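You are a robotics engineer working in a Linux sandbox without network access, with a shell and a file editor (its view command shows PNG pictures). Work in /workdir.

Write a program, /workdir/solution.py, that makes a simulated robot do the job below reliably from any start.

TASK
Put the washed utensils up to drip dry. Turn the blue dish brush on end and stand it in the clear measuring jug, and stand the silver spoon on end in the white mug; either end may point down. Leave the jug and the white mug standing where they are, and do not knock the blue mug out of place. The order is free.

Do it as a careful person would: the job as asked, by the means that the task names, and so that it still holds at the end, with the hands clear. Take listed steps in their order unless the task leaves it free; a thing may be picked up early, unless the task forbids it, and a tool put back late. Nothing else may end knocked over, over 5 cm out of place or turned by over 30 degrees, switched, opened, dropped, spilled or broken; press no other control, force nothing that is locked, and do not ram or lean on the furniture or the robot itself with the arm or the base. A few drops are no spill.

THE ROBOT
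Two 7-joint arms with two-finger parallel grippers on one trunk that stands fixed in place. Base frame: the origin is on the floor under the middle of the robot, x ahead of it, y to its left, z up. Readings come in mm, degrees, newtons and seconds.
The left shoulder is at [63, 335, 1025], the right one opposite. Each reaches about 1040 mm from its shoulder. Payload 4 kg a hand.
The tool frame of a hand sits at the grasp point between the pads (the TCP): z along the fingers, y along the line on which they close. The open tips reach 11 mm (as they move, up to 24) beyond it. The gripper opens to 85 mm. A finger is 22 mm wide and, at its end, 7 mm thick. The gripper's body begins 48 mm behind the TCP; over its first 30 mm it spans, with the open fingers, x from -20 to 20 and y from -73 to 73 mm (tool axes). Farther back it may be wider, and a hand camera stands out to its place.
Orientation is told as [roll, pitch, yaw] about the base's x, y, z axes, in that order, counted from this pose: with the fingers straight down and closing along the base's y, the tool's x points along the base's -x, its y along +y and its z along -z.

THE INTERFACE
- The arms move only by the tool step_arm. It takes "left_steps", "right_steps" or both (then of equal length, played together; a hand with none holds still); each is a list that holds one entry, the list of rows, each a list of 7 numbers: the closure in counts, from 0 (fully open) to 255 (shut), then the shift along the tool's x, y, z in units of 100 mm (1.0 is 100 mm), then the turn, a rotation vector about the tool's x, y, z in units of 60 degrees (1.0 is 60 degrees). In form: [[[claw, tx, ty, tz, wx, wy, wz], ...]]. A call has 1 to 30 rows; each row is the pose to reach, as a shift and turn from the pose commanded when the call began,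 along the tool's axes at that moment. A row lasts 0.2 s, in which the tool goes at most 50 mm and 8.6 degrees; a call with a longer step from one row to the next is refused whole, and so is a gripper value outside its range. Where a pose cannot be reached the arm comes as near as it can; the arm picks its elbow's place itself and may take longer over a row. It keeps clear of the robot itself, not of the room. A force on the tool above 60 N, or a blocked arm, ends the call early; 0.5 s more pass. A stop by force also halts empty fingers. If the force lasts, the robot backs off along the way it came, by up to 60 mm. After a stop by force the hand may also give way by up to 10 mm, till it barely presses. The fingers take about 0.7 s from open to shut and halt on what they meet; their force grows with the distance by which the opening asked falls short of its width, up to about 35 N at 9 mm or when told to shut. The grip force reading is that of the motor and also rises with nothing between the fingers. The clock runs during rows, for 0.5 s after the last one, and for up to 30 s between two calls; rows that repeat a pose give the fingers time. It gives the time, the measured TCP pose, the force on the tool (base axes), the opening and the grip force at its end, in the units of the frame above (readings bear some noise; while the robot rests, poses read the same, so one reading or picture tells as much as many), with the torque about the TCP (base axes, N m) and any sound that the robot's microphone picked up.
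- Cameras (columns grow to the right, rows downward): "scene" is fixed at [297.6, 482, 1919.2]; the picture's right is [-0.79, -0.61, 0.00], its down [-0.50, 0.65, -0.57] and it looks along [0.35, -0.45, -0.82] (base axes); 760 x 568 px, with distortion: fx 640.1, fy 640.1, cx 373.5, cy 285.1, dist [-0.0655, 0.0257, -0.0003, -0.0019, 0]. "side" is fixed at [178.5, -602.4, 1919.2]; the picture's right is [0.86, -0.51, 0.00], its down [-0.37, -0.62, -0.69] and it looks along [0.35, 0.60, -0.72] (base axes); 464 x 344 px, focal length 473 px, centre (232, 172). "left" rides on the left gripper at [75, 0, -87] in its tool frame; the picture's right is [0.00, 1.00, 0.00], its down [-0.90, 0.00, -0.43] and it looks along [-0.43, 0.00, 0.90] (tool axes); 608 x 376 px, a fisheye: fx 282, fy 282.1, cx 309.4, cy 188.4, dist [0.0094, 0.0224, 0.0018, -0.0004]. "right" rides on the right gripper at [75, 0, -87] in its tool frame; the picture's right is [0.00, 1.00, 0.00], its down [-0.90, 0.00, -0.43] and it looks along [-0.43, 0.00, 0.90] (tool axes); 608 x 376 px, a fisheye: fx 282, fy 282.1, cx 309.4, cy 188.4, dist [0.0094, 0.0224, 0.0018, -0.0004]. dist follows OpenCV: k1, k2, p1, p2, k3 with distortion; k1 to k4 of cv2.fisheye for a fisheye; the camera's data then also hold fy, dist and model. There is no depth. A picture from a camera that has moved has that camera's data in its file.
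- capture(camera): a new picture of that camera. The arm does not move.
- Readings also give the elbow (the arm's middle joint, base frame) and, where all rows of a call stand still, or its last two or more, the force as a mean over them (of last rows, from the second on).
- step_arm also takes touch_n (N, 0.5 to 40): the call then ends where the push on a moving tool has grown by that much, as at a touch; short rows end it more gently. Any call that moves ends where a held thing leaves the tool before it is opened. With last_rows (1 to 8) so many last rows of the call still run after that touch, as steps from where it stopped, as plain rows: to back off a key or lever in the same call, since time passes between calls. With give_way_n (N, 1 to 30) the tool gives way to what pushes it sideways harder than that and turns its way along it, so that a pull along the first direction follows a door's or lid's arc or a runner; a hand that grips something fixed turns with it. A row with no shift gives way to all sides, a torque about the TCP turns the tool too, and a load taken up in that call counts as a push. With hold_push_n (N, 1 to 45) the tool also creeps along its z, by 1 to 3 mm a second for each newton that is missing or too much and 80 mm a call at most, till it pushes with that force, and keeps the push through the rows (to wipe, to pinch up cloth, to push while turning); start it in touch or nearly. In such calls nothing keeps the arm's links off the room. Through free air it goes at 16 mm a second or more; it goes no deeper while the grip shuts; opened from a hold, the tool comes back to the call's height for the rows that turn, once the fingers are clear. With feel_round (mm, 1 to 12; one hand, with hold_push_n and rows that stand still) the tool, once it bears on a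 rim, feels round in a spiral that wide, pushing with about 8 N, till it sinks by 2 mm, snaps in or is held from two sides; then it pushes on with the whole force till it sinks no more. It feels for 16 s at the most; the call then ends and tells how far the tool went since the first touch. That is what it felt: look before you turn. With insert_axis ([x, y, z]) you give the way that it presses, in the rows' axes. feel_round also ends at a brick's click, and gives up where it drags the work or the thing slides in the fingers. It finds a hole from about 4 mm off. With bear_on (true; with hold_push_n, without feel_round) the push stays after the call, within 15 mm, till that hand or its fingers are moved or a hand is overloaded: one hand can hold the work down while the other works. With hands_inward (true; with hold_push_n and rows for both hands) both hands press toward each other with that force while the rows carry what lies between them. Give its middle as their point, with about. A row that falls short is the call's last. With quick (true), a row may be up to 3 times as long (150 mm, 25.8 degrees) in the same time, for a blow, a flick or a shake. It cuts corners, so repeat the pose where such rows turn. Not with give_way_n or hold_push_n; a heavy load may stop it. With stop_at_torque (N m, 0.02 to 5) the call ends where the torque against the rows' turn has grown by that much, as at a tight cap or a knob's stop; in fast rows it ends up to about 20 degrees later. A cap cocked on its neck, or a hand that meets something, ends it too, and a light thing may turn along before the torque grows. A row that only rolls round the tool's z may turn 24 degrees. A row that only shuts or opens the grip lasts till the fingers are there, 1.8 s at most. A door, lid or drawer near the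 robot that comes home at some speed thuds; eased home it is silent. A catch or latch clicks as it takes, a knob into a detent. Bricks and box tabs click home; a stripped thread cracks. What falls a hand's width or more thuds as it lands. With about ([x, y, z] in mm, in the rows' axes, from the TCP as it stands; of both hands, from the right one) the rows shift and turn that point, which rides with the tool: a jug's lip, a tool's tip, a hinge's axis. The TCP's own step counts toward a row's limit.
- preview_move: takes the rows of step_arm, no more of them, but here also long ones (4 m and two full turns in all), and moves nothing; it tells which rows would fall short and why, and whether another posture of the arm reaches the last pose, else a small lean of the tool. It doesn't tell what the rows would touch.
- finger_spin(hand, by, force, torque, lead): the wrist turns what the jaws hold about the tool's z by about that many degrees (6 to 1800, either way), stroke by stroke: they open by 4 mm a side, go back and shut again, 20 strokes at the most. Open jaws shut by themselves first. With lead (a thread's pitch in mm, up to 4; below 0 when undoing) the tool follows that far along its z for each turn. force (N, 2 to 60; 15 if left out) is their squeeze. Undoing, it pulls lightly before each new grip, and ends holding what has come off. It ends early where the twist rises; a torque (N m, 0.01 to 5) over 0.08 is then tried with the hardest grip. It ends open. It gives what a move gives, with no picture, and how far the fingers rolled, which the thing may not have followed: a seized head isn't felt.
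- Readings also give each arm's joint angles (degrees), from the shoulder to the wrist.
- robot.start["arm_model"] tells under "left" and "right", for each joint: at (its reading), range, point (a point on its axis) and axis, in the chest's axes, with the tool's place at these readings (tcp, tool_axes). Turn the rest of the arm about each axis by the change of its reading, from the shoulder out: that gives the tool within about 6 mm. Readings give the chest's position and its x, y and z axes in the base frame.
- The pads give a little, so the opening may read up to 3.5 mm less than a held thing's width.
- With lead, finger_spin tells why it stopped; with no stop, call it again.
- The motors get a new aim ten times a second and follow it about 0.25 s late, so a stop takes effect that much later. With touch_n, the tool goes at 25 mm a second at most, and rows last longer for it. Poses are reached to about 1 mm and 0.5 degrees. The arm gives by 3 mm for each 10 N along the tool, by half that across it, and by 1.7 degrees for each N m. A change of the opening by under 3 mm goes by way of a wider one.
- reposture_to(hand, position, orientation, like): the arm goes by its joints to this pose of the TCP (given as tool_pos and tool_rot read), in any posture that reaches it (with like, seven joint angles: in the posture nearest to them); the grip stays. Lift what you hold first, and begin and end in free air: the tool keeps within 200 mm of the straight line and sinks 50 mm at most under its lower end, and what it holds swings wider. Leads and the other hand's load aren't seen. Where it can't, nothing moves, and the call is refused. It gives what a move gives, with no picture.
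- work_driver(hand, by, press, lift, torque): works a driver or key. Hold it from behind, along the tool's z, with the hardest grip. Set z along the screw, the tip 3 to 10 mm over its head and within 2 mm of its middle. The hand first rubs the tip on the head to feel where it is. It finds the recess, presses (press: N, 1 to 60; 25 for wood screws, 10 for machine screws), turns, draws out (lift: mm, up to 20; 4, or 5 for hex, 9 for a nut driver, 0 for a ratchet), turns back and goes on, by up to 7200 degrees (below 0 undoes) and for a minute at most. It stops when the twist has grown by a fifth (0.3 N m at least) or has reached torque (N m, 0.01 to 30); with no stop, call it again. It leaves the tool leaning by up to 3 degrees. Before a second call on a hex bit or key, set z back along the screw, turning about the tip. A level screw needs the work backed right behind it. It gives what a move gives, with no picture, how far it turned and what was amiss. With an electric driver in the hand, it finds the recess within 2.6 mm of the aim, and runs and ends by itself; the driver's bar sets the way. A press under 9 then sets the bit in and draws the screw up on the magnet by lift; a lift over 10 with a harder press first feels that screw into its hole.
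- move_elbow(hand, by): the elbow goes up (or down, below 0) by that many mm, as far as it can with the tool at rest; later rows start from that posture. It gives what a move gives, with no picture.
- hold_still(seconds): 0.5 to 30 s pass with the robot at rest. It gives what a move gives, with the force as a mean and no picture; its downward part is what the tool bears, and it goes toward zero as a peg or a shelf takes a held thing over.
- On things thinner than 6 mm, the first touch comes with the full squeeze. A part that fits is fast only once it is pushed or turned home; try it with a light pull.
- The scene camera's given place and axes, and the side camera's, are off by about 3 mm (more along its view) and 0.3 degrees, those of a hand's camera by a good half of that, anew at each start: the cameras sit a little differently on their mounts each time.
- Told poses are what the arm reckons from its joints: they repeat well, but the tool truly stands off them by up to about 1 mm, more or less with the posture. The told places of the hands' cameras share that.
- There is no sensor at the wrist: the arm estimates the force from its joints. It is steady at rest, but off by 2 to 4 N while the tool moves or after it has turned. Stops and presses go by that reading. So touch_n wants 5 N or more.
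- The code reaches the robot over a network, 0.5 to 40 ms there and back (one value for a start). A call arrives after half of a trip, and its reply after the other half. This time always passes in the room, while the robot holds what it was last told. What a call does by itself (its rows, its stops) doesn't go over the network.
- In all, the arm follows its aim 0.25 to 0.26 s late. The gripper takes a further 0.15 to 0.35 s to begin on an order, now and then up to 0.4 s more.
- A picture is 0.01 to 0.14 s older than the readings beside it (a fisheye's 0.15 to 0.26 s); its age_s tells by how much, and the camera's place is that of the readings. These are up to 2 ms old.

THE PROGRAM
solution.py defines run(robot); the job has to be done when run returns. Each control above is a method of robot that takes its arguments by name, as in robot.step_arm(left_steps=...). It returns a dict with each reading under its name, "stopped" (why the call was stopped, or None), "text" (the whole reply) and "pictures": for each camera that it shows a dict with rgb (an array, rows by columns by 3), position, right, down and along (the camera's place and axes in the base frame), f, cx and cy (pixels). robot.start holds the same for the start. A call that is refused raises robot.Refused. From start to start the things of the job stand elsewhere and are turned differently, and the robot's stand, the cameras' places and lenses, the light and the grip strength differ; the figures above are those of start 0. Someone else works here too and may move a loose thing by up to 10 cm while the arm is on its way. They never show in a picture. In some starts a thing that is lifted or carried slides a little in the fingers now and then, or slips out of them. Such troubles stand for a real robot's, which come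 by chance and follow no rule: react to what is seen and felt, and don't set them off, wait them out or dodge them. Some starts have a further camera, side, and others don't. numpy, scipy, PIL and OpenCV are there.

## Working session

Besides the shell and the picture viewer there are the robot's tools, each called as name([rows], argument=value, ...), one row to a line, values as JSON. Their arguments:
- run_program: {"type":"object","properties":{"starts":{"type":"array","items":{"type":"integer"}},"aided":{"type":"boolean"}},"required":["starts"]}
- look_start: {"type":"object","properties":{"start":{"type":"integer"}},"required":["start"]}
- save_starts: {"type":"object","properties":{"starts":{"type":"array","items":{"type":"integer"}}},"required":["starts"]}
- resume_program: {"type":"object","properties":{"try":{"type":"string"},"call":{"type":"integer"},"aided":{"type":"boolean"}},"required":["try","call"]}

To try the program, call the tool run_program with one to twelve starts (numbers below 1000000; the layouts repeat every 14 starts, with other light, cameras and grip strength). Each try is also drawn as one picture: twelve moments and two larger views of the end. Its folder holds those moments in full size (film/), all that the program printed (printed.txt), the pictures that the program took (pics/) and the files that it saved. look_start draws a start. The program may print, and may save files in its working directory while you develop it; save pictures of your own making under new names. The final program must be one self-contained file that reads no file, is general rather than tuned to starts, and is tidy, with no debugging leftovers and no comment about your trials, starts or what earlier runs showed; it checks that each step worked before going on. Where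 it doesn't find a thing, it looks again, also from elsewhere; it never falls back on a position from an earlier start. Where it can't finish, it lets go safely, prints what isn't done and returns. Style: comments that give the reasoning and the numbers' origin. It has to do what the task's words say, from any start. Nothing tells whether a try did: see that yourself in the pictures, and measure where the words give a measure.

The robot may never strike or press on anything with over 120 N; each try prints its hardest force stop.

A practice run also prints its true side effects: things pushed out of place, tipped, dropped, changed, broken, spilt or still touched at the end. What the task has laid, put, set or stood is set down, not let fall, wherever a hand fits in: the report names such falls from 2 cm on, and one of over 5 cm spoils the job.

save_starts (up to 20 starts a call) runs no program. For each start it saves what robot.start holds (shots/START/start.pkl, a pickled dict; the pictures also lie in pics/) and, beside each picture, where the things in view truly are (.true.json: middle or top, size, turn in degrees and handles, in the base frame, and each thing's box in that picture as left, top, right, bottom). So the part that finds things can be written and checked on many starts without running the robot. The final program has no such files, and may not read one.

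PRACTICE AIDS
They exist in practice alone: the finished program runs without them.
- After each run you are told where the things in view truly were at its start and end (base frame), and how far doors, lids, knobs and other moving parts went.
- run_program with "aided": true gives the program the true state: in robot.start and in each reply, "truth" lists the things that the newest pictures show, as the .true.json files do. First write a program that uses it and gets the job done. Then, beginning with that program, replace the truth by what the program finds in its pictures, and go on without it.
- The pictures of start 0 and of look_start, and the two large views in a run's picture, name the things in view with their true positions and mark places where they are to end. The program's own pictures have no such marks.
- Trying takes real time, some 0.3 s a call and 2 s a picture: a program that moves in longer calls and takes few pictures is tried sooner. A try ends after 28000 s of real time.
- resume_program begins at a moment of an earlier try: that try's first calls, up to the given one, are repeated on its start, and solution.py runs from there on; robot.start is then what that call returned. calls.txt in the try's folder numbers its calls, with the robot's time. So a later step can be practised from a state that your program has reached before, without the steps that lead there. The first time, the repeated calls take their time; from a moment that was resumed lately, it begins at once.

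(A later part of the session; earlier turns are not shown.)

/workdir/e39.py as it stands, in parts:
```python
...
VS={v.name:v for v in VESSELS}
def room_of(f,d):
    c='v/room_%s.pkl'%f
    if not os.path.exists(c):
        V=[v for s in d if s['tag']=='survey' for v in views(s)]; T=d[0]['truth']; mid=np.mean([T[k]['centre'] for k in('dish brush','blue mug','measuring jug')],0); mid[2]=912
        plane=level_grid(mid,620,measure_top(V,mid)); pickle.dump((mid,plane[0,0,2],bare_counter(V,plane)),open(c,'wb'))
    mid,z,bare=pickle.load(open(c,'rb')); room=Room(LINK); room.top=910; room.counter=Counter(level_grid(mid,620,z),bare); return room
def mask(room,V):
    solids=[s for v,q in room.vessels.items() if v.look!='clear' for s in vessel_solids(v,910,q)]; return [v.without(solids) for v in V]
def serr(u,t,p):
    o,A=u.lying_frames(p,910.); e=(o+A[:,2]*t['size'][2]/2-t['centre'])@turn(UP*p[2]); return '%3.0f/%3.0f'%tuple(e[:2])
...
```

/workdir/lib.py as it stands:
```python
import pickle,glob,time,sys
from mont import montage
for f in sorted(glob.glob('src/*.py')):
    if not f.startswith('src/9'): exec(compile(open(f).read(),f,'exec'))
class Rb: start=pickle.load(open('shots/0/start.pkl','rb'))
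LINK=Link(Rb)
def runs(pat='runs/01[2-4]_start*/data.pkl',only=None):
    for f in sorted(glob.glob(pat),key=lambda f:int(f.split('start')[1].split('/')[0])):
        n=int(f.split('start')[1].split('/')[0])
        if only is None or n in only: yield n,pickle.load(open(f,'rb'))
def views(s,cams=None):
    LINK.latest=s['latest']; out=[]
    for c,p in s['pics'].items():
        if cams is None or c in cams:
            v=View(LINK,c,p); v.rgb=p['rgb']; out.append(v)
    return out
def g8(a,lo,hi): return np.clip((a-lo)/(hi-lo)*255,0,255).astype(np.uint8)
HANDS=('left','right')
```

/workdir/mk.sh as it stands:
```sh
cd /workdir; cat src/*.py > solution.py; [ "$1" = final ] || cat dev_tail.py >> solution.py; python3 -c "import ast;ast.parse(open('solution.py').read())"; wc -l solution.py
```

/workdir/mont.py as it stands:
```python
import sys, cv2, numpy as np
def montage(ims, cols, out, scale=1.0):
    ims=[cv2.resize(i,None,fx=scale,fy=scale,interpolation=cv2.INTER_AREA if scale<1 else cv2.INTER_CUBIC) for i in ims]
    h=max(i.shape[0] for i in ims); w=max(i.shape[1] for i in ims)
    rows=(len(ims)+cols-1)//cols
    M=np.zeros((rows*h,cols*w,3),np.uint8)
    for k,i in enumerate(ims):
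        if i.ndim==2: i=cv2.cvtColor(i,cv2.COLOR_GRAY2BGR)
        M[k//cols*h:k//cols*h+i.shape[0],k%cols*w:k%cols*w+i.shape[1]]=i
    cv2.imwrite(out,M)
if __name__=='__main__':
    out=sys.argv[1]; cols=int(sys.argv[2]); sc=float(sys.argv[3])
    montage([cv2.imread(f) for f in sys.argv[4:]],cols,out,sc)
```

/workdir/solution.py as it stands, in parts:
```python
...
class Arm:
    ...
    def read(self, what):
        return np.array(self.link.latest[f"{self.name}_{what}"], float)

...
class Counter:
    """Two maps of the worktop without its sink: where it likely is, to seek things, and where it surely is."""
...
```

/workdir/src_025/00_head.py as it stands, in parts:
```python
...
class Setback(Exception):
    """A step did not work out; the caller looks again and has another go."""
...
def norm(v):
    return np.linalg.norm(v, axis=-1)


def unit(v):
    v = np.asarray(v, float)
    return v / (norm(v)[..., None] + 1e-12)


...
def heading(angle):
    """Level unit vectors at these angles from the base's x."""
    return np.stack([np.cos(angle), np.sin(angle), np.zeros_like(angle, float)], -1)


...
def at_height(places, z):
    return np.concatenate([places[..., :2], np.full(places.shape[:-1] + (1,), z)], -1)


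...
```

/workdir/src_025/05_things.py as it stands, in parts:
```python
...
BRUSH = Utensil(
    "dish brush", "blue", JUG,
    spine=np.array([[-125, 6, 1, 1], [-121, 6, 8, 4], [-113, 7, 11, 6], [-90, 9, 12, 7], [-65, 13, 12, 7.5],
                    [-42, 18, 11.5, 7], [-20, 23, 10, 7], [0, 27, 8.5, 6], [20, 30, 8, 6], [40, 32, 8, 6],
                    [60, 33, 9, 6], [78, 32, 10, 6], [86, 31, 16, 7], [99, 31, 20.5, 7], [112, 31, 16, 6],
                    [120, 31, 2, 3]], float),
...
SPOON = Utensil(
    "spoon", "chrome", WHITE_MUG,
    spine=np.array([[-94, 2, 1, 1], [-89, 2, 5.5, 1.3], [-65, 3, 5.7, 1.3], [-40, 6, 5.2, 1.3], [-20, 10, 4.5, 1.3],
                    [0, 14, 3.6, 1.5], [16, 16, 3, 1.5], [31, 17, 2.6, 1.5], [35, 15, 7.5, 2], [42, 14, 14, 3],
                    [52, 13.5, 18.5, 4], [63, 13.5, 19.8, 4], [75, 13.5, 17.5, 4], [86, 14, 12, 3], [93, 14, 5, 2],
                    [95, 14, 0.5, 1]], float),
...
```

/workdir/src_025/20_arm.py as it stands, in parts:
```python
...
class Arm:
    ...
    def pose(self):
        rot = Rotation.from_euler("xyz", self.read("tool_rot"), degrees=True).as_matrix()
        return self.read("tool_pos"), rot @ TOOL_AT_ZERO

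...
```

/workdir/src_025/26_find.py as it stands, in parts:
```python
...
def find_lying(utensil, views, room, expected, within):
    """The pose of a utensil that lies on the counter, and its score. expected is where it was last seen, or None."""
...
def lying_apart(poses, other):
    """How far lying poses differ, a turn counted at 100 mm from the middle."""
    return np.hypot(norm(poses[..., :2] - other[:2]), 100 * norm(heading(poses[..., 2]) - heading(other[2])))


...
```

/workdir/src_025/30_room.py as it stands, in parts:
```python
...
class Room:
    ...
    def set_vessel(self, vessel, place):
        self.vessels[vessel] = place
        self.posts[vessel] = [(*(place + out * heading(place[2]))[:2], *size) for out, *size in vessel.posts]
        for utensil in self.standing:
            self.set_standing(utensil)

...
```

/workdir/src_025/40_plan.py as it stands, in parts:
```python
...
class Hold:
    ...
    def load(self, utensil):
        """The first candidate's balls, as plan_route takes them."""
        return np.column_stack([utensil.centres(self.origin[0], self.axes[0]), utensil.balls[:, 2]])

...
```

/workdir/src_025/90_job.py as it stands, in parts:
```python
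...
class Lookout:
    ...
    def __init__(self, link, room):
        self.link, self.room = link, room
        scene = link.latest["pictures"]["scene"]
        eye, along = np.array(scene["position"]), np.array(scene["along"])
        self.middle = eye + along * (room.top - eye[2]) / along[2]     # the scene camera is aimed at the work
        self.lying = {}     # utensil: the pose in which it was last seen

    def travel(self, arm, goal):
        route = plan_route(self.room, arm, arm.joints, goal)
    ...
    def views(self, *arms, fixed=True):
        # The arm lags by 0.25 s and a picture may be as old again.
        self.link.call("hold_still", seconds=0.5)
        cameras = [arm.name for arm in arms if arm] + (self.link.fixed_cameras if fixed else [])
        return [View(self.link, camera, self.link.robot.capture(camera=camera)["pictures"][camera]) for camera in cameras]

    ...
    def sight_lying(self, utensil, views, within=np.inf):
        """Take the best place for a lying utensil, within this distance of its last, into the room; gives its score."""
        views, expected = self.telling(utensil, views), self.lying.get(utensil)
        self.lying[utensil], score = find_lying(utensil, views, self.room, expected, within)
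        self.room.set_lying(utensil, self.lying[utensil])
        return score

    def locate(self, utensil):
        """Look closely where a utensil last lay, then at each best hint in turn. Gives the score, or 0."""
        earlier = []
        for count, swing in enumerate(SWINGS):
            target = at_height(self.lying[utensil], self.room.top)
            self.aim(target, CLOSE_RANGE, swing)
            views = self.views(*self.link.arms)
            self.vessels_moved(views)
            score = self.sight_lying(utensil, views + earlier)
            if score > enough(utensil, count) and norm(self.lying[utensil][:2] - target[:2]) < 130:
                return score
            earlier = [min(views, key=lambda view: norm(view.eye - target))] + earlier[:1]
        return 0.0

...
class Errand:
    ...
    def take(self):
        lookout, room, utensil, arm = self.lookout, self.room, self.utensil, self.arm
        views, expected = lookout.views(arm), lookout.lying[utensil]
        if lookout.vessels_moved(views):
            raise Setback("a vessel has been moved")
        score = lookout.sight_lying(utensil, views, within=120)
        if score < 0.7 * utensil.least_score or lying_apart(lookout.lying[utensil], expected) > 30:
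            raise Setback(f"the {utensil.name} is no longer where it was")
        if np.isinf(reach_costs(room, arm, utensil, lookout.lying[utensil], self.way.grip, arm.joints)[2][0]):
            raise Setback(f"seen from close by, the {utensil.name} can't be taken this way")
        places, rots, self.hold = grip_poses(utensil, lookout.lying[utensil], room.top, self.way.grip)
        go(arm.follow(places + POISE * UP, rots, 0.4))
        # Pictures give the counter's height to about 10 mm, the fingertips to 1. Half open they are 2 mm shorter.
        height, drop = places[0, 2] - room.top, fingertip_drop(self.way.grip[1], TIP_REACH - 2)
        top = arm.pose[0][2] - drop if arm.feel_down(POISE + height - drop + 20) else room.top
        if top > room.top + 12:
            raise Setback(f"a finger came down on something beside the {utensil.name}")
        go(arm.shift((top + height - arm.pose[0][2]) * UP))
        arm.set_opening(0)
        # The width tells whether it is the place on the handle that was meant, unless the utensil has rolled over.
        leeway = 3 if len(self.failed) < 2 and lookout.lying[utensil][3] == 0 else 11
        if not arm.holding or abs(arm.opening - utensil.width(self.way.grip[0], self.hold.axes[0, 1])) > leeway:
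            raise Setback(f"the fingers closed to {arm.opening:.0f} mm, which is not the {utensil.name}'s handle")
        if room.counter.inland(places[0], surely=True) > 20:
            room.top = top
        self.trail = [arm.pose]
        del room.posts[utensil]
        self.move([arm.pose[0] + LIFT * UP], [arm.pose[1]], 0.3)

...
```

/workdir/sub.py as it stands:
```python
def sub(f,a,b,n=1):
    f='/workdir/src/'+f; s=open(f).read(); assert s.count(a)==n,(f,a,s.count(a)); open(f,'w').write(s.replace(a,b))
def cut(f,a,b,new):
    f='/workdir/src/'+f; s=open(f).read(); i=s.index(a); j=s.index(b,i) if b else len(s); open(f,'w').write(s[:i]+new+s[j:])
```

View /workdir/v/a.png

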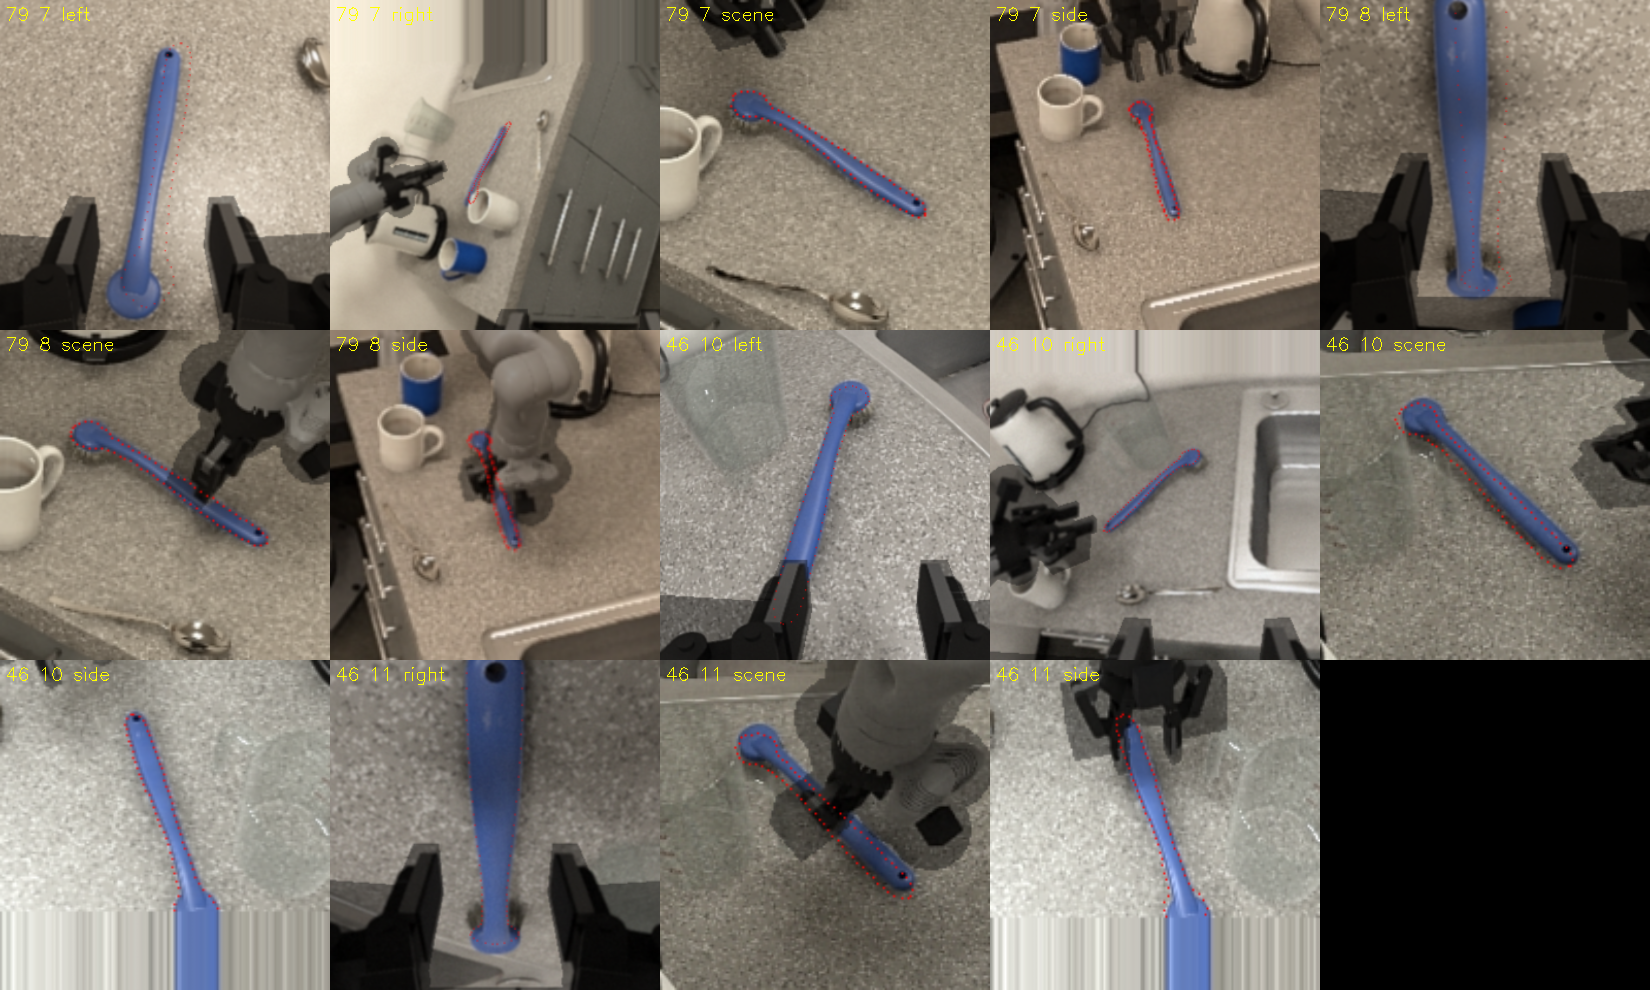

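```bash
cd /workdir && cat > e45.py <<'EOF'
from e39 import *
for f in sorted(glob.glob('runs/02[2345]_start*'))[int(sys.argv[1])::2]:
    f=f[5:]; d=pickle.load(open('runs/%s/data.pkl'%f,'rb')); room=room_of(f,d); n=0; u=BRUSH
    for i,s in enumerate(d):
        if s['tag']!='take' or s['truth'][u.name]['centre'][2]>960: continue
        for nme,p in s['vessels'].items(): room.set_vessel(VS[nme],p)
        V=views(s); place=s['latest'][V[0].camera+'_tool_pos']
        if norm(s['lying'][u.name][:2]-place[:2])>norm(s['lying']['spoon'][:2]-place[:2]): continue
        n+=1
        if n>2: continue
        t=s['truth'][u.name]; ex=s['lying'][u.name]; arm=LINK.arms[V[0].camera=='right']
        out='%-12s:%-3d side%2d r%4.0f'%(f,i,np.sign(arm.pose[1][:,0]@heading(ex[2])),np.degrees(ex[3]))
        both=None
        L=views(d[i-1]); t0=d[i-1]['truth'][u.name]; ex0=d[i-1]['lying'][u.name]
        H=[v for v in L if v.fisheye]
        out+=' loc %s'%serr(u,t0,ex)
        p0,sc=find_lying(u,H,room,ex0,np.inf); out+=' hands %.2f %s'%(sc,serr(u,t0,p0))
        out+=' || take %s'%serr(u,t,d[i+1]['lying'][u.name])
        p,sc=find_lying(u,V[:1],room,p0,120); out+=' hand %.2f %s'%(sc,serr(u,t,p))
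        print(out,flush=True)
EOF
export OMP_NUM_THREADS=1; (python3 e45.py 0 > v/o1 2>&1 & python3 e45.py 1 > v/o2 2>&1; wait); cat v/o1 v/o2
```

```text
022_start53 :7   side-1 r   0 loc  -2/ -1 hands 0.60  -2/ -1 || take -63/ -1 hand 0.59 -14/ -2
022_start53 :10  side-1 r   0 loc  -4/ -0 hands 0.59  -2/ -1 || take -65/ -1 hand 0.58 -14/ -1
022_start57 :7   side-1 r   0 loc  -4/ -1 hands 0.80  -4/ -1 || take  -7/ -2 hand 0.58 -10/ -2
022_start59 :7   side-1 r   0 loc  -2/  1 hands 0.76  -1/ -0 || take  -4/  1 hand 0.55 -10/ -0
022_start65 :8   side-1 r   0 loc  -0/ -3 hands 0.59  -2/ -3 || take  -1/ -3 hand 0.57 -12/ -3
023_start62 :7   side 1 r   0 loc  -5/ -2 hands 0.65  -6/ -0 || take  86/-29 hand 0.78  -2/ -2
023_start62 :10  side-1 r   0 loc  -4/  1 hands 0.69  -9/ -0 || take  41/-56 hand 0.61  -1/ -3
023_start64 :7   side-1 r   0 loc  -4/  0 hands 0.77  -3/ -1 || take  -6/  1 hand 0.61  -1/  0
023_start67 :7   side-1 r   0 loc  -1/ -2 hands 0.69  -0/  0 || take   7/ -9 hand 0.59 -13/ -0
023_start69 :7   side 1 r   0 loc  -4/ -5 hands 0.75  -2/ -2 || take  26/-92 hand 0.75  -2/ -1
023_start69 :10  side-1 r   0 loc  -3/  1 hands 0.71  -4/ -0 || take  -3/ -2 hand 0.57  -1/ -2
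024_start61 :7   side-1 r   0 loc  -3/  1 hands 0.79  -3/ -1 || take  -2/ -0 hand 0.59 -15/ -0
024_start70 :7   side-1 r   0 loc  -4/ -2 hands 0.67  -4/  1 || take -174/-61 hand 0.78  -6/ -2
024_start70 :10  side-1 r   0 loc  -5/ -2 hands 0.72  -4/  0 || take  -9/ -2 hand 0.58   2/ -2
024_start72 :7   side 1 r   0 loc  -1/ -1 hands 0.68  -4/  1 || take  -0/ -2 hand 0.18  -2/  8
024_start72 :10  side-1 r   0 loc  -2/ -1 hands 0.79  -4/  1 || take   1/ -1 hand 0.46  11/  1
024_start79 :8   side-1 r   0 loc -14/ 10 hands 0.65  -3/ -0 || take -11/ 12 hand 0.58 -14/ -0
025_start73 :7   side-1 r   0 loc  -3/ -0 hands 0.75  -4/ -0 || take   2/ -1 hand 0.55 -14/ -1
025_start75 :7   side-1 r   0 loc  -4/ -0 hands 0.71  -3/ -0 || take  -4/ -2 hand 0.59 -16/ -2
025_start77 :7   side-1 r   0 loc   1/  2 hands 0.77   1/  1 || take   0/  2 hand 0.45   9/ -1
025_start79 :8   side-1 r   0 loc -14/ 10 hands 0.66  -3/ -0 || take -12/ 11 hand 0.58 -14/ -0
022_start56 :7   side-1 r   0 loc  -5/ -1 hands 0.79  -5/ -1 || take  -0/ -2 hand 0.76  -2/ -2
022_start56 :10  side-1 r   0 loc  -2/ -2 hands 0.46  -2/ -1 || take  45/-29 hand 0.48 -15/ -1
022_start58 :7   side 1 r   0 loc  -5/ -2 hands 0.82  -3/  0 || take  -2/ -3 hand 0.60  -0/ -1
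022_start58 :10  side-1 r   0 loc  -5/ -2 hands 0.83  -4/  0 || take  -4/ -4 hand 0.46  11/ -1
022_start60 :7   side-1 r   0 loc  -4/ -3 hands 0.72  -3/ -3 || take  39/-23 hand 0.61   1/ -2
022_start60 :10  side-1 r   0 loc  -3/  0 hands 0.75  -3/ -1 || take  -4/  4 hand 0.61  -6/ -6
023_start61 :7   side-1 r   0 loc  -2/  1 hands 0.79  -3/ -1 || take -61/  0 hand 0.59 -15/ -0
023_start61 :10  side-1 r   0 loc  -5/ -0 hands 0.74  -4/ -0 || take -62/ -8 hand 0.58 -15/  1
023_start63 :7   side-1 r   0 loc  -3/ -2 hands 0.75  -4/ -0 || take  -1/ -5 hand 0.62  -1/ -5
023_start63 :10  side-1 r   0 loc  -3/ -2 hands 0.77  -2/ -0 || take  40/-76 hand 0.79  -8/ -3
023_start66 :7   side-1 r   0 loc  -7/ -1 hands 0.70  -7/  0 || take   6/ -3 hand 0.45   9/  3
023_start68 :7   side-1 r   0 loc   0/  3 hands 0.79  -1/ -2 || take   1/ -2 hand 0.54   6/ -2
024_start46 :7   side-1 r   0 loc  -3/ -2 hands 0.67  -2/ -0 || take  85/ -9 hand 0.59   2/ -1
024_start46 :10  side-1 r   0 loc  -3/ -5 hands 0.64  -2/  0 || take  -9/ -1 hand 0.57 -12/ -0
024_start62 :7   side 1 r   0 loc  -5/ -2 hands 0.63  -7/  0 || take  -3/ -2 hand 0.31  -4/  2
024_start62 :10  side 1 r   0 loc  -7/ -5 hands 0.83  -5/ -3 || take  89/-136 hand 0.77  -3/ -2
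024_start71 :7   side-1 r   0 loc  -4/ -1 hands 0.81  -4/  0 || take   2/ -2 hand 0.58 -14/ -2
024_start73 :7   side-1 r   0 loc  -3/ -0 hands 0.76  -4/ -0 || take -115/132 hand 0.56 -14/ -1
024_start73 :10  side-1 r   0 loc  -3/  0 hands 0.80  -4/ -0 || take  39/ 75 hand 0.68  -2/ -0
025_start46 :7   side 1 r   0 loc  -3/ -3 hands 0.68  -3/  0 || take  40/ 40 hand 0.77   1/ -1
025_start46 :11  side-1 r   0 loc  -5/ -1 hands 0.69  -4/ -1 || take -12/ -1 hand 0.58 -15/ -1
025_start74 :7   side-1 r   0 loc  -3/  0 hands 0.81  -4/  0 || take  -3/  0 hand 0.59 -12/ -1
025_start76 :7   side 1 r   0 loc  -4/  0 hands 0.66  -5/ -1 || take  44/-38 hand 0.77  -4/  1
025_start76 :10  side-1 r   0 loc  -5/  2 hands 0.78  -6/  2 || take  -5/  0 hand 0.58 -14/ -1
025_start78 :7   side-1 r   0 loc  -5/ -0 hands 0.62  -1/  0 || take  -6/ -1 hand 0.58 -10/ -2
```

```bash
cd /workdir && cat > e45.py <<'EOF'
from e39 import *
for f in sorted(glob.glob('runs/02[2345]_start*'))[int(sys.argv[1])::2]:
    f=f[5:]; d=pickle.load(open('runs/%s/data.pkl'%f,'rb')); room=room_of(f,d); n={BRUSH:0,SPOON:0}
    if f=='024_start79': continue
    for i,s in enumerate(d):
        if s['tag']!='take' or d[i-1]['tag']!='locate': continue
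        for nme,p in s['vessels'].items(): room.set_vessel(VS[nme],p)
        V=views(s); place=s['latest'][V[0].camera+'_tool_pos']
        u=min((BRUSH,SPOON),key=lambda u:norm(s['lying'][u.name][:2]-place[:2])+(999 if s['truth'][u.name]['centre'][2]>960 else 0)); t=s['truth'][u.name]; n[u]+=1
        if n[u]>3: continue
        ex=s['lying'][u.name]; M=(lambda V:V) if u is BRUSH else (lambda V:mask(room,[v for v in V if v.fisheye]))
        L=views(d[i-1]); close=min(L,key=lambda v:norm(v.eye-at_height(d[i-1]['lying'][u.name],910)))
        p,sc=find_lying(u,M(V),room,ex,120)
        if lying_apart(p,ex)>30: continue
        q,s2=find_lying(u,M([V[0],close]),room,p,30)
        print(u.name[0],'%-12s:%-3d r%4.0f/%4.0f'%(f,i,np.degrees(p[3]),np.degrees(q[3])),'%.2f %s'%(sc,serr(u,t,p)),'| %.2f %s'%(s2,serr(u,t,q)),flush=True)
EOF
export OMP_NUM_THREADS=1; (python3 e45.py 0 > v/o1 2>&1 & python3 e45.py 1 > v/o2 2>&1; wait); cat v/o1 v/o2 | sort
```

```text
d 022_start53 :10  r   0/   0 0.73  -6/ -1 | 0.59 -13/ -2
d 022_start53 :13  r   0/   0 0.81  -6/ -1 | 0.73 -10/ -1
d 022_start53 :7   r   0/   0 0.72  -5/ -1 | 0.53 -12/ -2
d 022_start56 :10  r   0/   0 0.62  -0/ -2 | 0.81  -2/ -1
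d 022_start56 :14  r   0/   0 0.60   0/ -1 | 0.83  -1/ -0
d 022_start57 :7   r   0/   0 0.70  -6/ -2 | 0.64  -5/ -2
d 022_start58 :10  r   0/   0 0.64  -5/ -4 | 0.69  -4/  0
d 022_start59 :7   r   0/   0 0.43  -4/  1 | 0.55  -1/ -0
d 022_start60 :13  r   0/   0 0.48  -5/ -2 | 0.70  -4/ -3
d 022_start60 :7   r   0/   0 0.43  -6/ -2 | 0.65  -3/ -2
d 022_start65 :8   r   0/   0 0.67   4/ -2 | 0.64  -1/ -3
d 023_start61 :10  r   0/   0 0.57  -5/  0 | 0.55  -0/ -0
d 023_start61 :13  r   0/   0 0.68  -4/  0 | 0.59  -0/ -0
d 023_start61 :7   r   0/   0 0.58  -6/  0 | 0.60  -2/ -0
d 023_start62 :10  r   0/   0 0.66  -2/ -1 | 0.70  -2/ -3
d 023_start62 :13  r   0/   0 0.62  -0/  1 | 0.57  -1/ -2
d 023_start62 :7   r   0/   0 0.73  -2/ -1 | 0.78  -2/ -2
d 023_start63 :10  r   0/   0 0.77  -4/ -3 | 0.61  -0/ -2
d 023_start63 :13  r   0/   0 0.82  -2/ -3 | 0.67   0/ -1
d 023_start64 :7   r   0/   0 0.54  -3/ -0 | 0.67  -1/ -0
d 023_start66 :7   r   0/   0 0.78   4/ -3 | 0.56  -1/ -1
d 023_start67 :7   r   0/   0 0.44   4/ -9 | 0.54 -11/ -0
d 023_start68 :7   r   0/   0 0.51   7/ -2 | 0.55   7/ -2
d 023_start69 :10  r   0/   0 0.55  -3/ -2 | 0.64  -1/ -2
d 023_start69 :7   r   0/   0 0.51  -2/ -1 | 0.78  -2/ -2
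d 024_start46 :10  r   0/   0 0.67  -9/ -1 | 0.57  -0/  0
d 024_start46 :13  r   0/   0 0.65  -9/ -1 | 0.56 -13/ -0
d 024_start46 :7   r   0/   0 0.53  -6/ -3 | 0.64  -3/ -1
d 024_start61 :7   r   0/   0 0.56  -6/  0 | 0.59  -2/ -0
d 024_start62 :10  r   0/   0 0.75  -3/ -1 | 0.81  -3/ -2
d 024_start62 :13  r   0/   0 0.62  -0/ -1 | 0.59 -11/ -3
d 024_start70 :10  r   0/   0 0.53  -6/ -4 | 0.66   2/ -1
d 024_start70 :7   r   0/   0 0.60   2/ -3 | 0.55  -6/ -0
d 024_start71 :7   r   0/   0 0.73   2/ -2 | 0.60  -3/ -0
d 024_start72 :10  r   0/   0 0.80   1/ -1 | 0.64  -4/ -0
d 024_start73 :10  r   0/   0 0.66   0/  0 | 0.74  -4/ -0
d 024_start73 :13  r   0/   0 0.57 -12/ -1 | 0.57 -13/ -1
d 024_start73 :7   r   0/   0 0.62   1/ -1 | 0.57  -3/ -0
d 025_start46 :11  r   0/   0 0.52 -12/ -1 | 0.56 -13/ -1
d 025_start46 :7   r   0/   0 0.59   1/ -4 | 0.76   1/ -1
d 025_start73 :7   r   0/   0 0.64   1/ -1 | 0.57  -2/ -1
d 025_start74 :7   r   0/   0 0.61  -3/  0 | 0.59  -4/ -0
d 025_start75 :7   r   0/   0 0.67  -7/ -2 | 0.58  -4/  0
d 025_start76 :10  r   0/   0 0.61  -5/  0 | 0.60 -12/ -0
d 025_start76 :7   r   0/   0 0.83  -4/  1 | 0.75  -5/  0
d 025_start77 :7   r   0/   0 0.83   0/  2 | 0.68   1/  1
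d 025_start78 :7   r   0/   0 0.71  -7/ -1 | 0.57  -3/  0
d 025_start79 :8   r   0/   0 0.45 -12/ 10 | 0.66  -3/ -0
s 022_start53 :22  r   0/   0 0.53   4/  1 | 0.58   4/  2
s 022_start56 :19  r   0/   0 0.51   2/  3 | 0.55   2/  3
s 022_start57 :16  r   0/   0 0.50   3/ -2 | 0.42   3/ -2
s 022_start58 :19  r   0/   0 0.46   4/  1 | 0.48   0/ -0
s 022_start59 :16  r   0/   0 0.40   1/ -2 | 0.45  -2/ -1
s 022_start60 :25  r   0/   0 0.48  -2/  1 | 0.50  -2/  1
s 022_start65 :17  r   0/   0 0.45  -2/ -1 | 0.51  -2/ -1
s 022_start65 :20  r   0/   0 0.09   3/  0 | 0.26   2/  0
s 023_start61 :20  r   0/   0 0.57   1/ -1 | 0.57  -0/ -1
s 023_start62 :20  r   0/   0 0.54   1/  1 | 0.53   2/  1
s 023_start62 :23  r   0/   0 0.51   0/  0 | 0.43  -0/ -1
s 023_start62 :30  r   0/   0 0.30   2/  1 | 0.32   1/  0
s 023_start63 :20  r   0/   0 0.50   0/  1 | 0.47   1/  1
s 023_start63 :23  r   0/   0 0.50  -0/  1 | 0.50  -0/  1
s 023_start64 :14  r   0/   0 0.53   2/  1 | 0.50   1/  1
s 023_start66 :14  r   0/   0 0.39  -1/  2 | 0.37  -1/  2
s 023_start67 :14  r   0/   0 0.53   2/ -0 | 0.58   1/  0
s 023_start68 :17  r   0/   0 0.46   0/  1 | 0.51   0/  1
s 023_start69 :17  r   0/   0 0.45   0/  3 | 0.44   1/  1
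s 024_start46 :16  r   0/   0 0.52   1/  0 | 0.51  -4/ -0
s 024_start61 :14  r   0/   0 0.52  -1/ -1 | 0.55  -1/ -0
s 024_start62 :20  r   0/   0 0.56   0/  1 | 0.56   1/  1
s 024_start70 :17  r   0/   0 0.47   4/  0 | 0.53   4/  1
s 024_start71 :14  r   0/   0 0.50   1/ -1 | 0.49   1/ -1
s 024_start71 :17  r   0/   0 0.48  -1/ -1 | 0.49   1/ -2
s 024_start71 :20  r   0/   0 0.38  -2/ -1 | 0.46  -2/ -2
s 024_start72 :17  r   0/   0 0.44   1/  0 | 0.41   1/ -0
s 024_start73 :20  r   0/   0 0.41   1/ -0 | 0.49   1/ -1
s 025_start46 :21  r   0/   0 0.40  -1/ -1 | 0.42  -1/ -1
s 025_start46 :25  r   0/   0 0.49   1/ -0 | 0.44   0/ -2
s 025_start73 :14  r   0/   0 0.40  -2/ -0 | 0.48  -1/ -1
s 025_start74 :17  r   0/   0 0.36   2/ -2 | 0.43   3/ -2
s 025_start75 :17  r   0/   0 0.42  -3/ -0 | 0.40  -1/ -1
s 025_start76 :17  r   0/   0 0.49   2/ -0 | 0.47   2/ -1
s 025_start77 :14  r   0/   0 0.49   1/ -2 | 0.54   1/ -2
s 025_start77 :18  r   0/   0 0.49  -2/ -2 | 0.50   2/ -2
s 025_start78 :14  r   0/   0 0.55   1/  1 | 0.52  -3/  2
s 025_start79 :15  r   0/   0 0.50   2/ -0 | 0.56  -0/  0
```

```bash
cd /workdir && cat > ed.py <<'EOF'
from sub import *
f='90_job.py'
sub(f,'''        self.lying = {}     # utensil: the pose in which it was last seen
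''','''        self.lying = {}     # utensil: the pose in which it was last seen
        self.close_view = None      # the last look from close by at a lying utensil
''')
sub(f,'''            score = self.sight_lying(utensil, views + earlier)
''','''            score = self.sight_lying(utensil, views + earlier)
            self.close_view = min(views, key=lambda view: norm(view.eye - target))
''')
sub(f,'''            earlier = [min(views, key=lambda view: norm(view.eye - target))] + earlier[:1]
''','''            earlier = [self.close_view] + earlier[:1]
''')
sub(f,'''            raise Setback(f"the {utensil.name} is no longer where it was")
''','''            raise Setback(f"the {utensil.name} is no longer where it was")
        if utensil.look == "blue":
            # The fixed cameras may be off by all that the fingers have to spare, so the hands have the last word.
            lookout.sight_lying(utensil, [views[0], lookout.close_view], within=30)
''')
EOF
python3 ed.py
cat > e46.py <<'EOF'
from lib import *
for f in sorted(glob.glob('runs/02[2345]_start*')):
    d=pickle.load(open(f+'/data.pkl','rb')); T=d[-1]['truth']; out=f[5:]
    for u,hx,vn,off in ((BRUSH,[-65,0,12.5-19.5],'measuring jug',15),(SPOON,[-26.3,0,8-9],'white mug',19)):
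        t=T[u.name]; c,h=np.array(t['centre']),np.array(t['handles'][0]); a=unit(h-c)
        v=T[vn]; ax=(np.array(v['centre'])-off*heading(np.radians(v['yaw'])))
        out+=' | %s z%4.0f off%3.0f lean(c>h) %3.0f size %s'%(u.name[0],c[2],norm((c-ax)[:2]),np.degrees(np.arccos(a[2])),np.round(t['size']).astype(int).tolist())
    print(out)
print(T['dish brush'])
EOF
python3 e46.py
```

```text
022_start53 | d z1033 off 37 lean(c>h)  29 size [250, 50, 39] | s z 993 off 26 lean(c>h)  36 size [189, 39, 18]
022_start56 | d z1024 off 42 lean(c>h)  23 size [250, 50, 39] | s z 993 off 27 lean(c>h)  37 size [189, 39, 18]
022_start57 | d z1035 off 39 lean(c>h)  27 size [250, 50, 39] | s z 993 off 28 lean(c>h)  37 size [189, 39, 18]
022_start58 | d z1035 off 39 lean(c>h)  28 size [250, 50, 39] | s z 993 off 27 lean(c>h)  37 size [189, 39, 18]
022_start59 | d z1035 off 39 lean(c>h)  28 size [250, 50, 39] | s z 993 off 27 lean(c>h)  38 size [189, 39, 18]
022_start60 | d z1034 off 38 lean(c>h)  28 size [250, 50, 39] | s z 993 off 27 lean(c>h)  37 size [189, 39, 18]
022_start65 | d z1038 off 30 lean(c>h)  22 size [250, 50, 39] | s z 992 off 28 lean(c>h)  35 size [189, 39, 18]
023_start61 | d z1035 off 39 lean(c>h)  28 size [250, 50, 39] | s z1005 off 38 lean(c>h)  21 size [189, 39, 18]
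023_start62 | d z1034 off 38 lean(c>h)  29 size [250, 50, 39] | s z 993 off 26 lean(c>h)  36 size [189, 39, 18]
023_start63 | d z1034 off 37 lean(c>h)  29 size [250, 50, 39] | s z 993 off 28 lean(c>h)  38 size [189, 39, 18]
023_start64 | d z1034 off 37 lean(c>h)  29 size [250, 50, 39] | s z 993 off 27 lean(c>h)  36 size [189, 39, 18]
023_start66 | d z1034 off 36 lean(c>h)  30 size [250, 50, 39] | s z 993 off 28 lean(c>h)  36 size [189, 39, 18]
023_start67 | d z1034 off 38 lean(c>h)  29 size [250, 50, 39] | s z1007 off 39 lean(c>h)  19 size [189, 39, 18]
023_start68 | d z1034 off 39 lean(c>h)  27 size [250, 50, 39] | s z 993 off 26 lean(c>h)  37 size [189, 39, 18]
023_start69 | d z1031 off 41 lean(c>h)  31 size [250, 50, 39] | s z 993 off 26 lean(c>h)  36 size [189, 39, 18]
024_start46 | d z1034 off 38 lean(c>h)  29 size [250, 50, 39] | s z 993 off 28 lean(c>h)  36 size [189, 39, 18]
024_start61 | d z1036 off 41 lean(c>h)  25 size [250, 50, 39] | s z 992 off 26 lean(c>h)  34 size [189, 39, 18]
024_start62 | d z1037 off 41 lean(c>h)  24 size [250, 50, 39] | s z 993 off 24 lean(c>h)  38 size [189, 39, 18]
024_start70 | d z1034 off 38 lean(c>h)  28 size [250, 50, 39] | s z 993 off 27 lean(c>h)  36 size [189, 39, 18]
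024_start71 | d z1035 off 40 lean(c>h)  26 size [250, 50, 39] | s z 993 off 28 lean(c>h)  37 size [189, 39, 18]
024_start72 | d z1035 off 39 lean(c>h)  28 size [250, 50, 39] | s z 993 off 28 lean(c>h)  38 size [189, 39, 18]
024_start73 | d z1028 off 39 lean(c>h)  15 size [250, 50, 39] | s z 749 off619 lean(c>h)  90 size [189, 39, 18]
024_start79 | d z1023 off 42 lean(c>h)  25 size [250, 50, 39] | s z 919 off189 lean(c>h)  92 size [189, 39, 18]
025_start46 | d z1034 off 37 lean(c>h)  29 size [250, 50, 39] | s z1000 off 35 lean(c>h)  29 size [189, 39, 18]
025_start73 | d z1035 off 40 lean(c>h)  27 size [250, 50, 39] | s z 993 off 28 lean(c>h)  36 size [189, 39, 18]
025_start74 | d z1032 off 37 lean(c>h)  29 size [250, 50, 39] | s z 993 off 28 lean(c>h)  36 size [189, 39, 18]
025_start75 | d z1034 off 37 lean(c>h)  30 size [250, 50, 39] | s z 993 off 26 lean(c>h)  37 size [189, 39, 18]
025_start76 | d z1034 off 38 lean(c>h)  29 size [250, 50, 39] | s z 993 off 25 lean(c>h)  37 size [189, 39, 18]
025_start77 | d z1034 off 37 lean(c>h)  28 size [250, 50, 39] | s z 992 off 28 lean(c>h)  34 size [189, 39, 18]
025_start78 | d z1032 off 43 lean(c>h)  31 size [250, 50, 39] | s z 993 off 26 lean(c>h)  37 size [189, 39, 18]
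025_start79 | d z1023 off 41 lean(c>h)  25 size [250, 50, 39] | s z 993 off 28 lean(c>h)  36 size [189, 39, 18]
{'name': 'dish brush', 'centre': [750.0, 711.0, 1023.0], 'size': [250.0, 50.0, 39.0], 'yaw': -172.0, 'tilt': 119, 'foot_top_z': [902.0, 1143.0], 'handles': [[777.0, 715.0, 1082.0]]}
```

```bash
cd /workdir && sh mk.sh final && awk 'length>120{print FILENAME":"FNR": "length": "$0}' src/*.py; cat > lint.py <<'EOF'
import ast,re,collections
s=open('solution.py').read(); t=ast.parse(s)
loads=collections.Counter()
for n in ast.walk(t):
    if isinstance(n,ast.Name) and isinstance(n.ctx,ast.Load): loads[n.id]+=1
    if isinstance(n,ast.Attribute) and isinstance(n.ctx,ast.Load): loads[n.attr]+=1
for n in ast.walk(t):
    names=[]
    if isinstance(n,(ast.FunctionDef,ast.ClassDef)): names=[n.name]
    elif isinstance(n,(ast.Import,ast.ImportFrom)): names=[(a.asname or a.name) for a in n.names]
    elif isinstance(n,ast.Name) and isinstance(n.ctx,ast.Store): names=[n.id]
    elif isinstance(n,ast.Attribute) and isinstance(n.ctx,ast.Store): names=[n.attr]
    for x in names:
        if not loads[x] and x not in('_','run','__init__'): print('unused',x,n.lineno)
for f in ast.walk(t):
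    if isinstance(f,ast.FunctionDef):
        L={n.id for n in ast.walk(f) if isinstance(n,ast.Name) and isinstance(n.ctx,ast.Load)}
        S={n.id for n in ast.walk(f) if isinstance(n,ast.Name) and isinstance(n.ctx,ast.Store)}|{a.arg for a in f.args.args}
        for x in S-L-{'_','self'}: print('unused local',f.name,x)
# two blank lines before each top-level def / section
lines=s.split('\n')
for i,l in enumerate(lines):
    if l.startswith('# -----') and not(lines[i-1]==lines[i-2]=='' and lines[i-3]!=''): print('blank',i+1)
    if l!=l.rstrip(): print('trailing',i+1)
print(len(lines), 'lines; max', max(map(len,lines)))
EOF
python3 lint.py; grep -n -i -E "trial|start [0-9]|debug|truth|earlier run|TODO|pickle|open\(" solution.py
```

```text
1731 solution.py
src/05_things.py:118: 121:     balls=np.array([[-88, 2, 6], [-60, 4, 6], [-32, 8, 6], [-4, 13, 6], [25, 17, 6], [60, 12, 19], [84, 13, 10]], float),
src/25_view.py:115: 133:         return (edges[..., 0] * (right * right - down * down) + edges[..., 1] * 2 * right * down) / (right * right + down * down + 1)
src/26_find.py:167: 123:     return best_fit(score, np.column_stack([way * foot[:, None], way * rim[:, None], 0.3 * (angle + roll)]), [0.08] * 5)[1]
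src/26_find.py:174: 128:     return [foot + np.concatenate([RING * (vessel.foot_radius + 5), RING * (vessel.rim_radius + 6) + (vessel.height + 3) * UP]),
src/26_find.py:190: 136:         return feet[:, None] + heading(away + angle) * np.asarray(radius)[..., None] + np.asarray(level)[..., None] * vessel.height * UP
src/26_find.py:196: 132:                                points(down[::-1], -side, margin), points(1.0, side * np.linspace(-1, 1, far + 2)[1:-1], margin)], 1)
src/26_find.py:203: 124:         seen = view.sample(view.clear, inside) * view.sample(view.clear, outside) * lengths / lengths.mean(1, keepdims=True)
src/26_find.py:204: 122:         return ((view.sample(view.tint, inside) - view.sample(view.tint, outside)) * seen).mean((0, 2)), seen.mean((0, 2))
src/26_find.py:214: 125:     return best_fit(lambda at: pooled([vessel_evidence(vessel, view, at_height(at, top)) for view in views]), places, (3, 3))
src/26_find.py:225: 142:             fit = view.sample(view.tint, line) - (view.sample(view.tint, line + 14 * across) + view.sample(view.tint, line - 14 * across)) / 2
src/27_counter.py:29: 129:     agreement = [sum(cv2.matchTemplate(a, b[inner], cv2.TM_CCORR).max() for a, b in far_pairs(views, level_grid(middle, 220, z)))
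src/30_room.py:36: 121:         self.posts[utensil] = [(x, y, radius + 6, z + radius) for (x, y, z), radius in zip(centres, utensil.balls[:, 2])]
src/30_room.py:114: 122:         lifts += [height * UP + aside * unit((toward - places) * [1, 1, 0]) for height, aside in grid((0, 50), (70, 140))]
src/40_plan.py:29: 122:         return self.origin + rotate(self.axes, centre), radius, rotate(self.axes, unit(centre - utensil.point(self.grip)))
src/90_job.py:59: 122:         return [View(self.link, camera, self.link.robot.capture(camera=camera)["pictures"][camera]) for camera in cameras]
src/90_job.py:120: 123:             moved |= self.sight_vessel(vessel, views, self.near(vessel, least=15), max(vessel.least_score, staying + 0.15))
src/90_job.py:417: 135:         print(f"Done: the {utensil.name} is {where}." if utensil in standing else f"Not done: the {utensil.name} is not seen {where}.")
blank 1315
1732 lines; max 142
546:        trials = best[:, None] + rng.normal(size=(len(best), 32, len(spread))) * step * np.asarray(spread)
547:        trials[:, 0] = best
548:        values = score(trials.reshape(-1, len(spread))).reshape(len(best), -1)
549:        best, values = trials[np.arange(len(best)), values.argmax(1)], values.max(1)
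```

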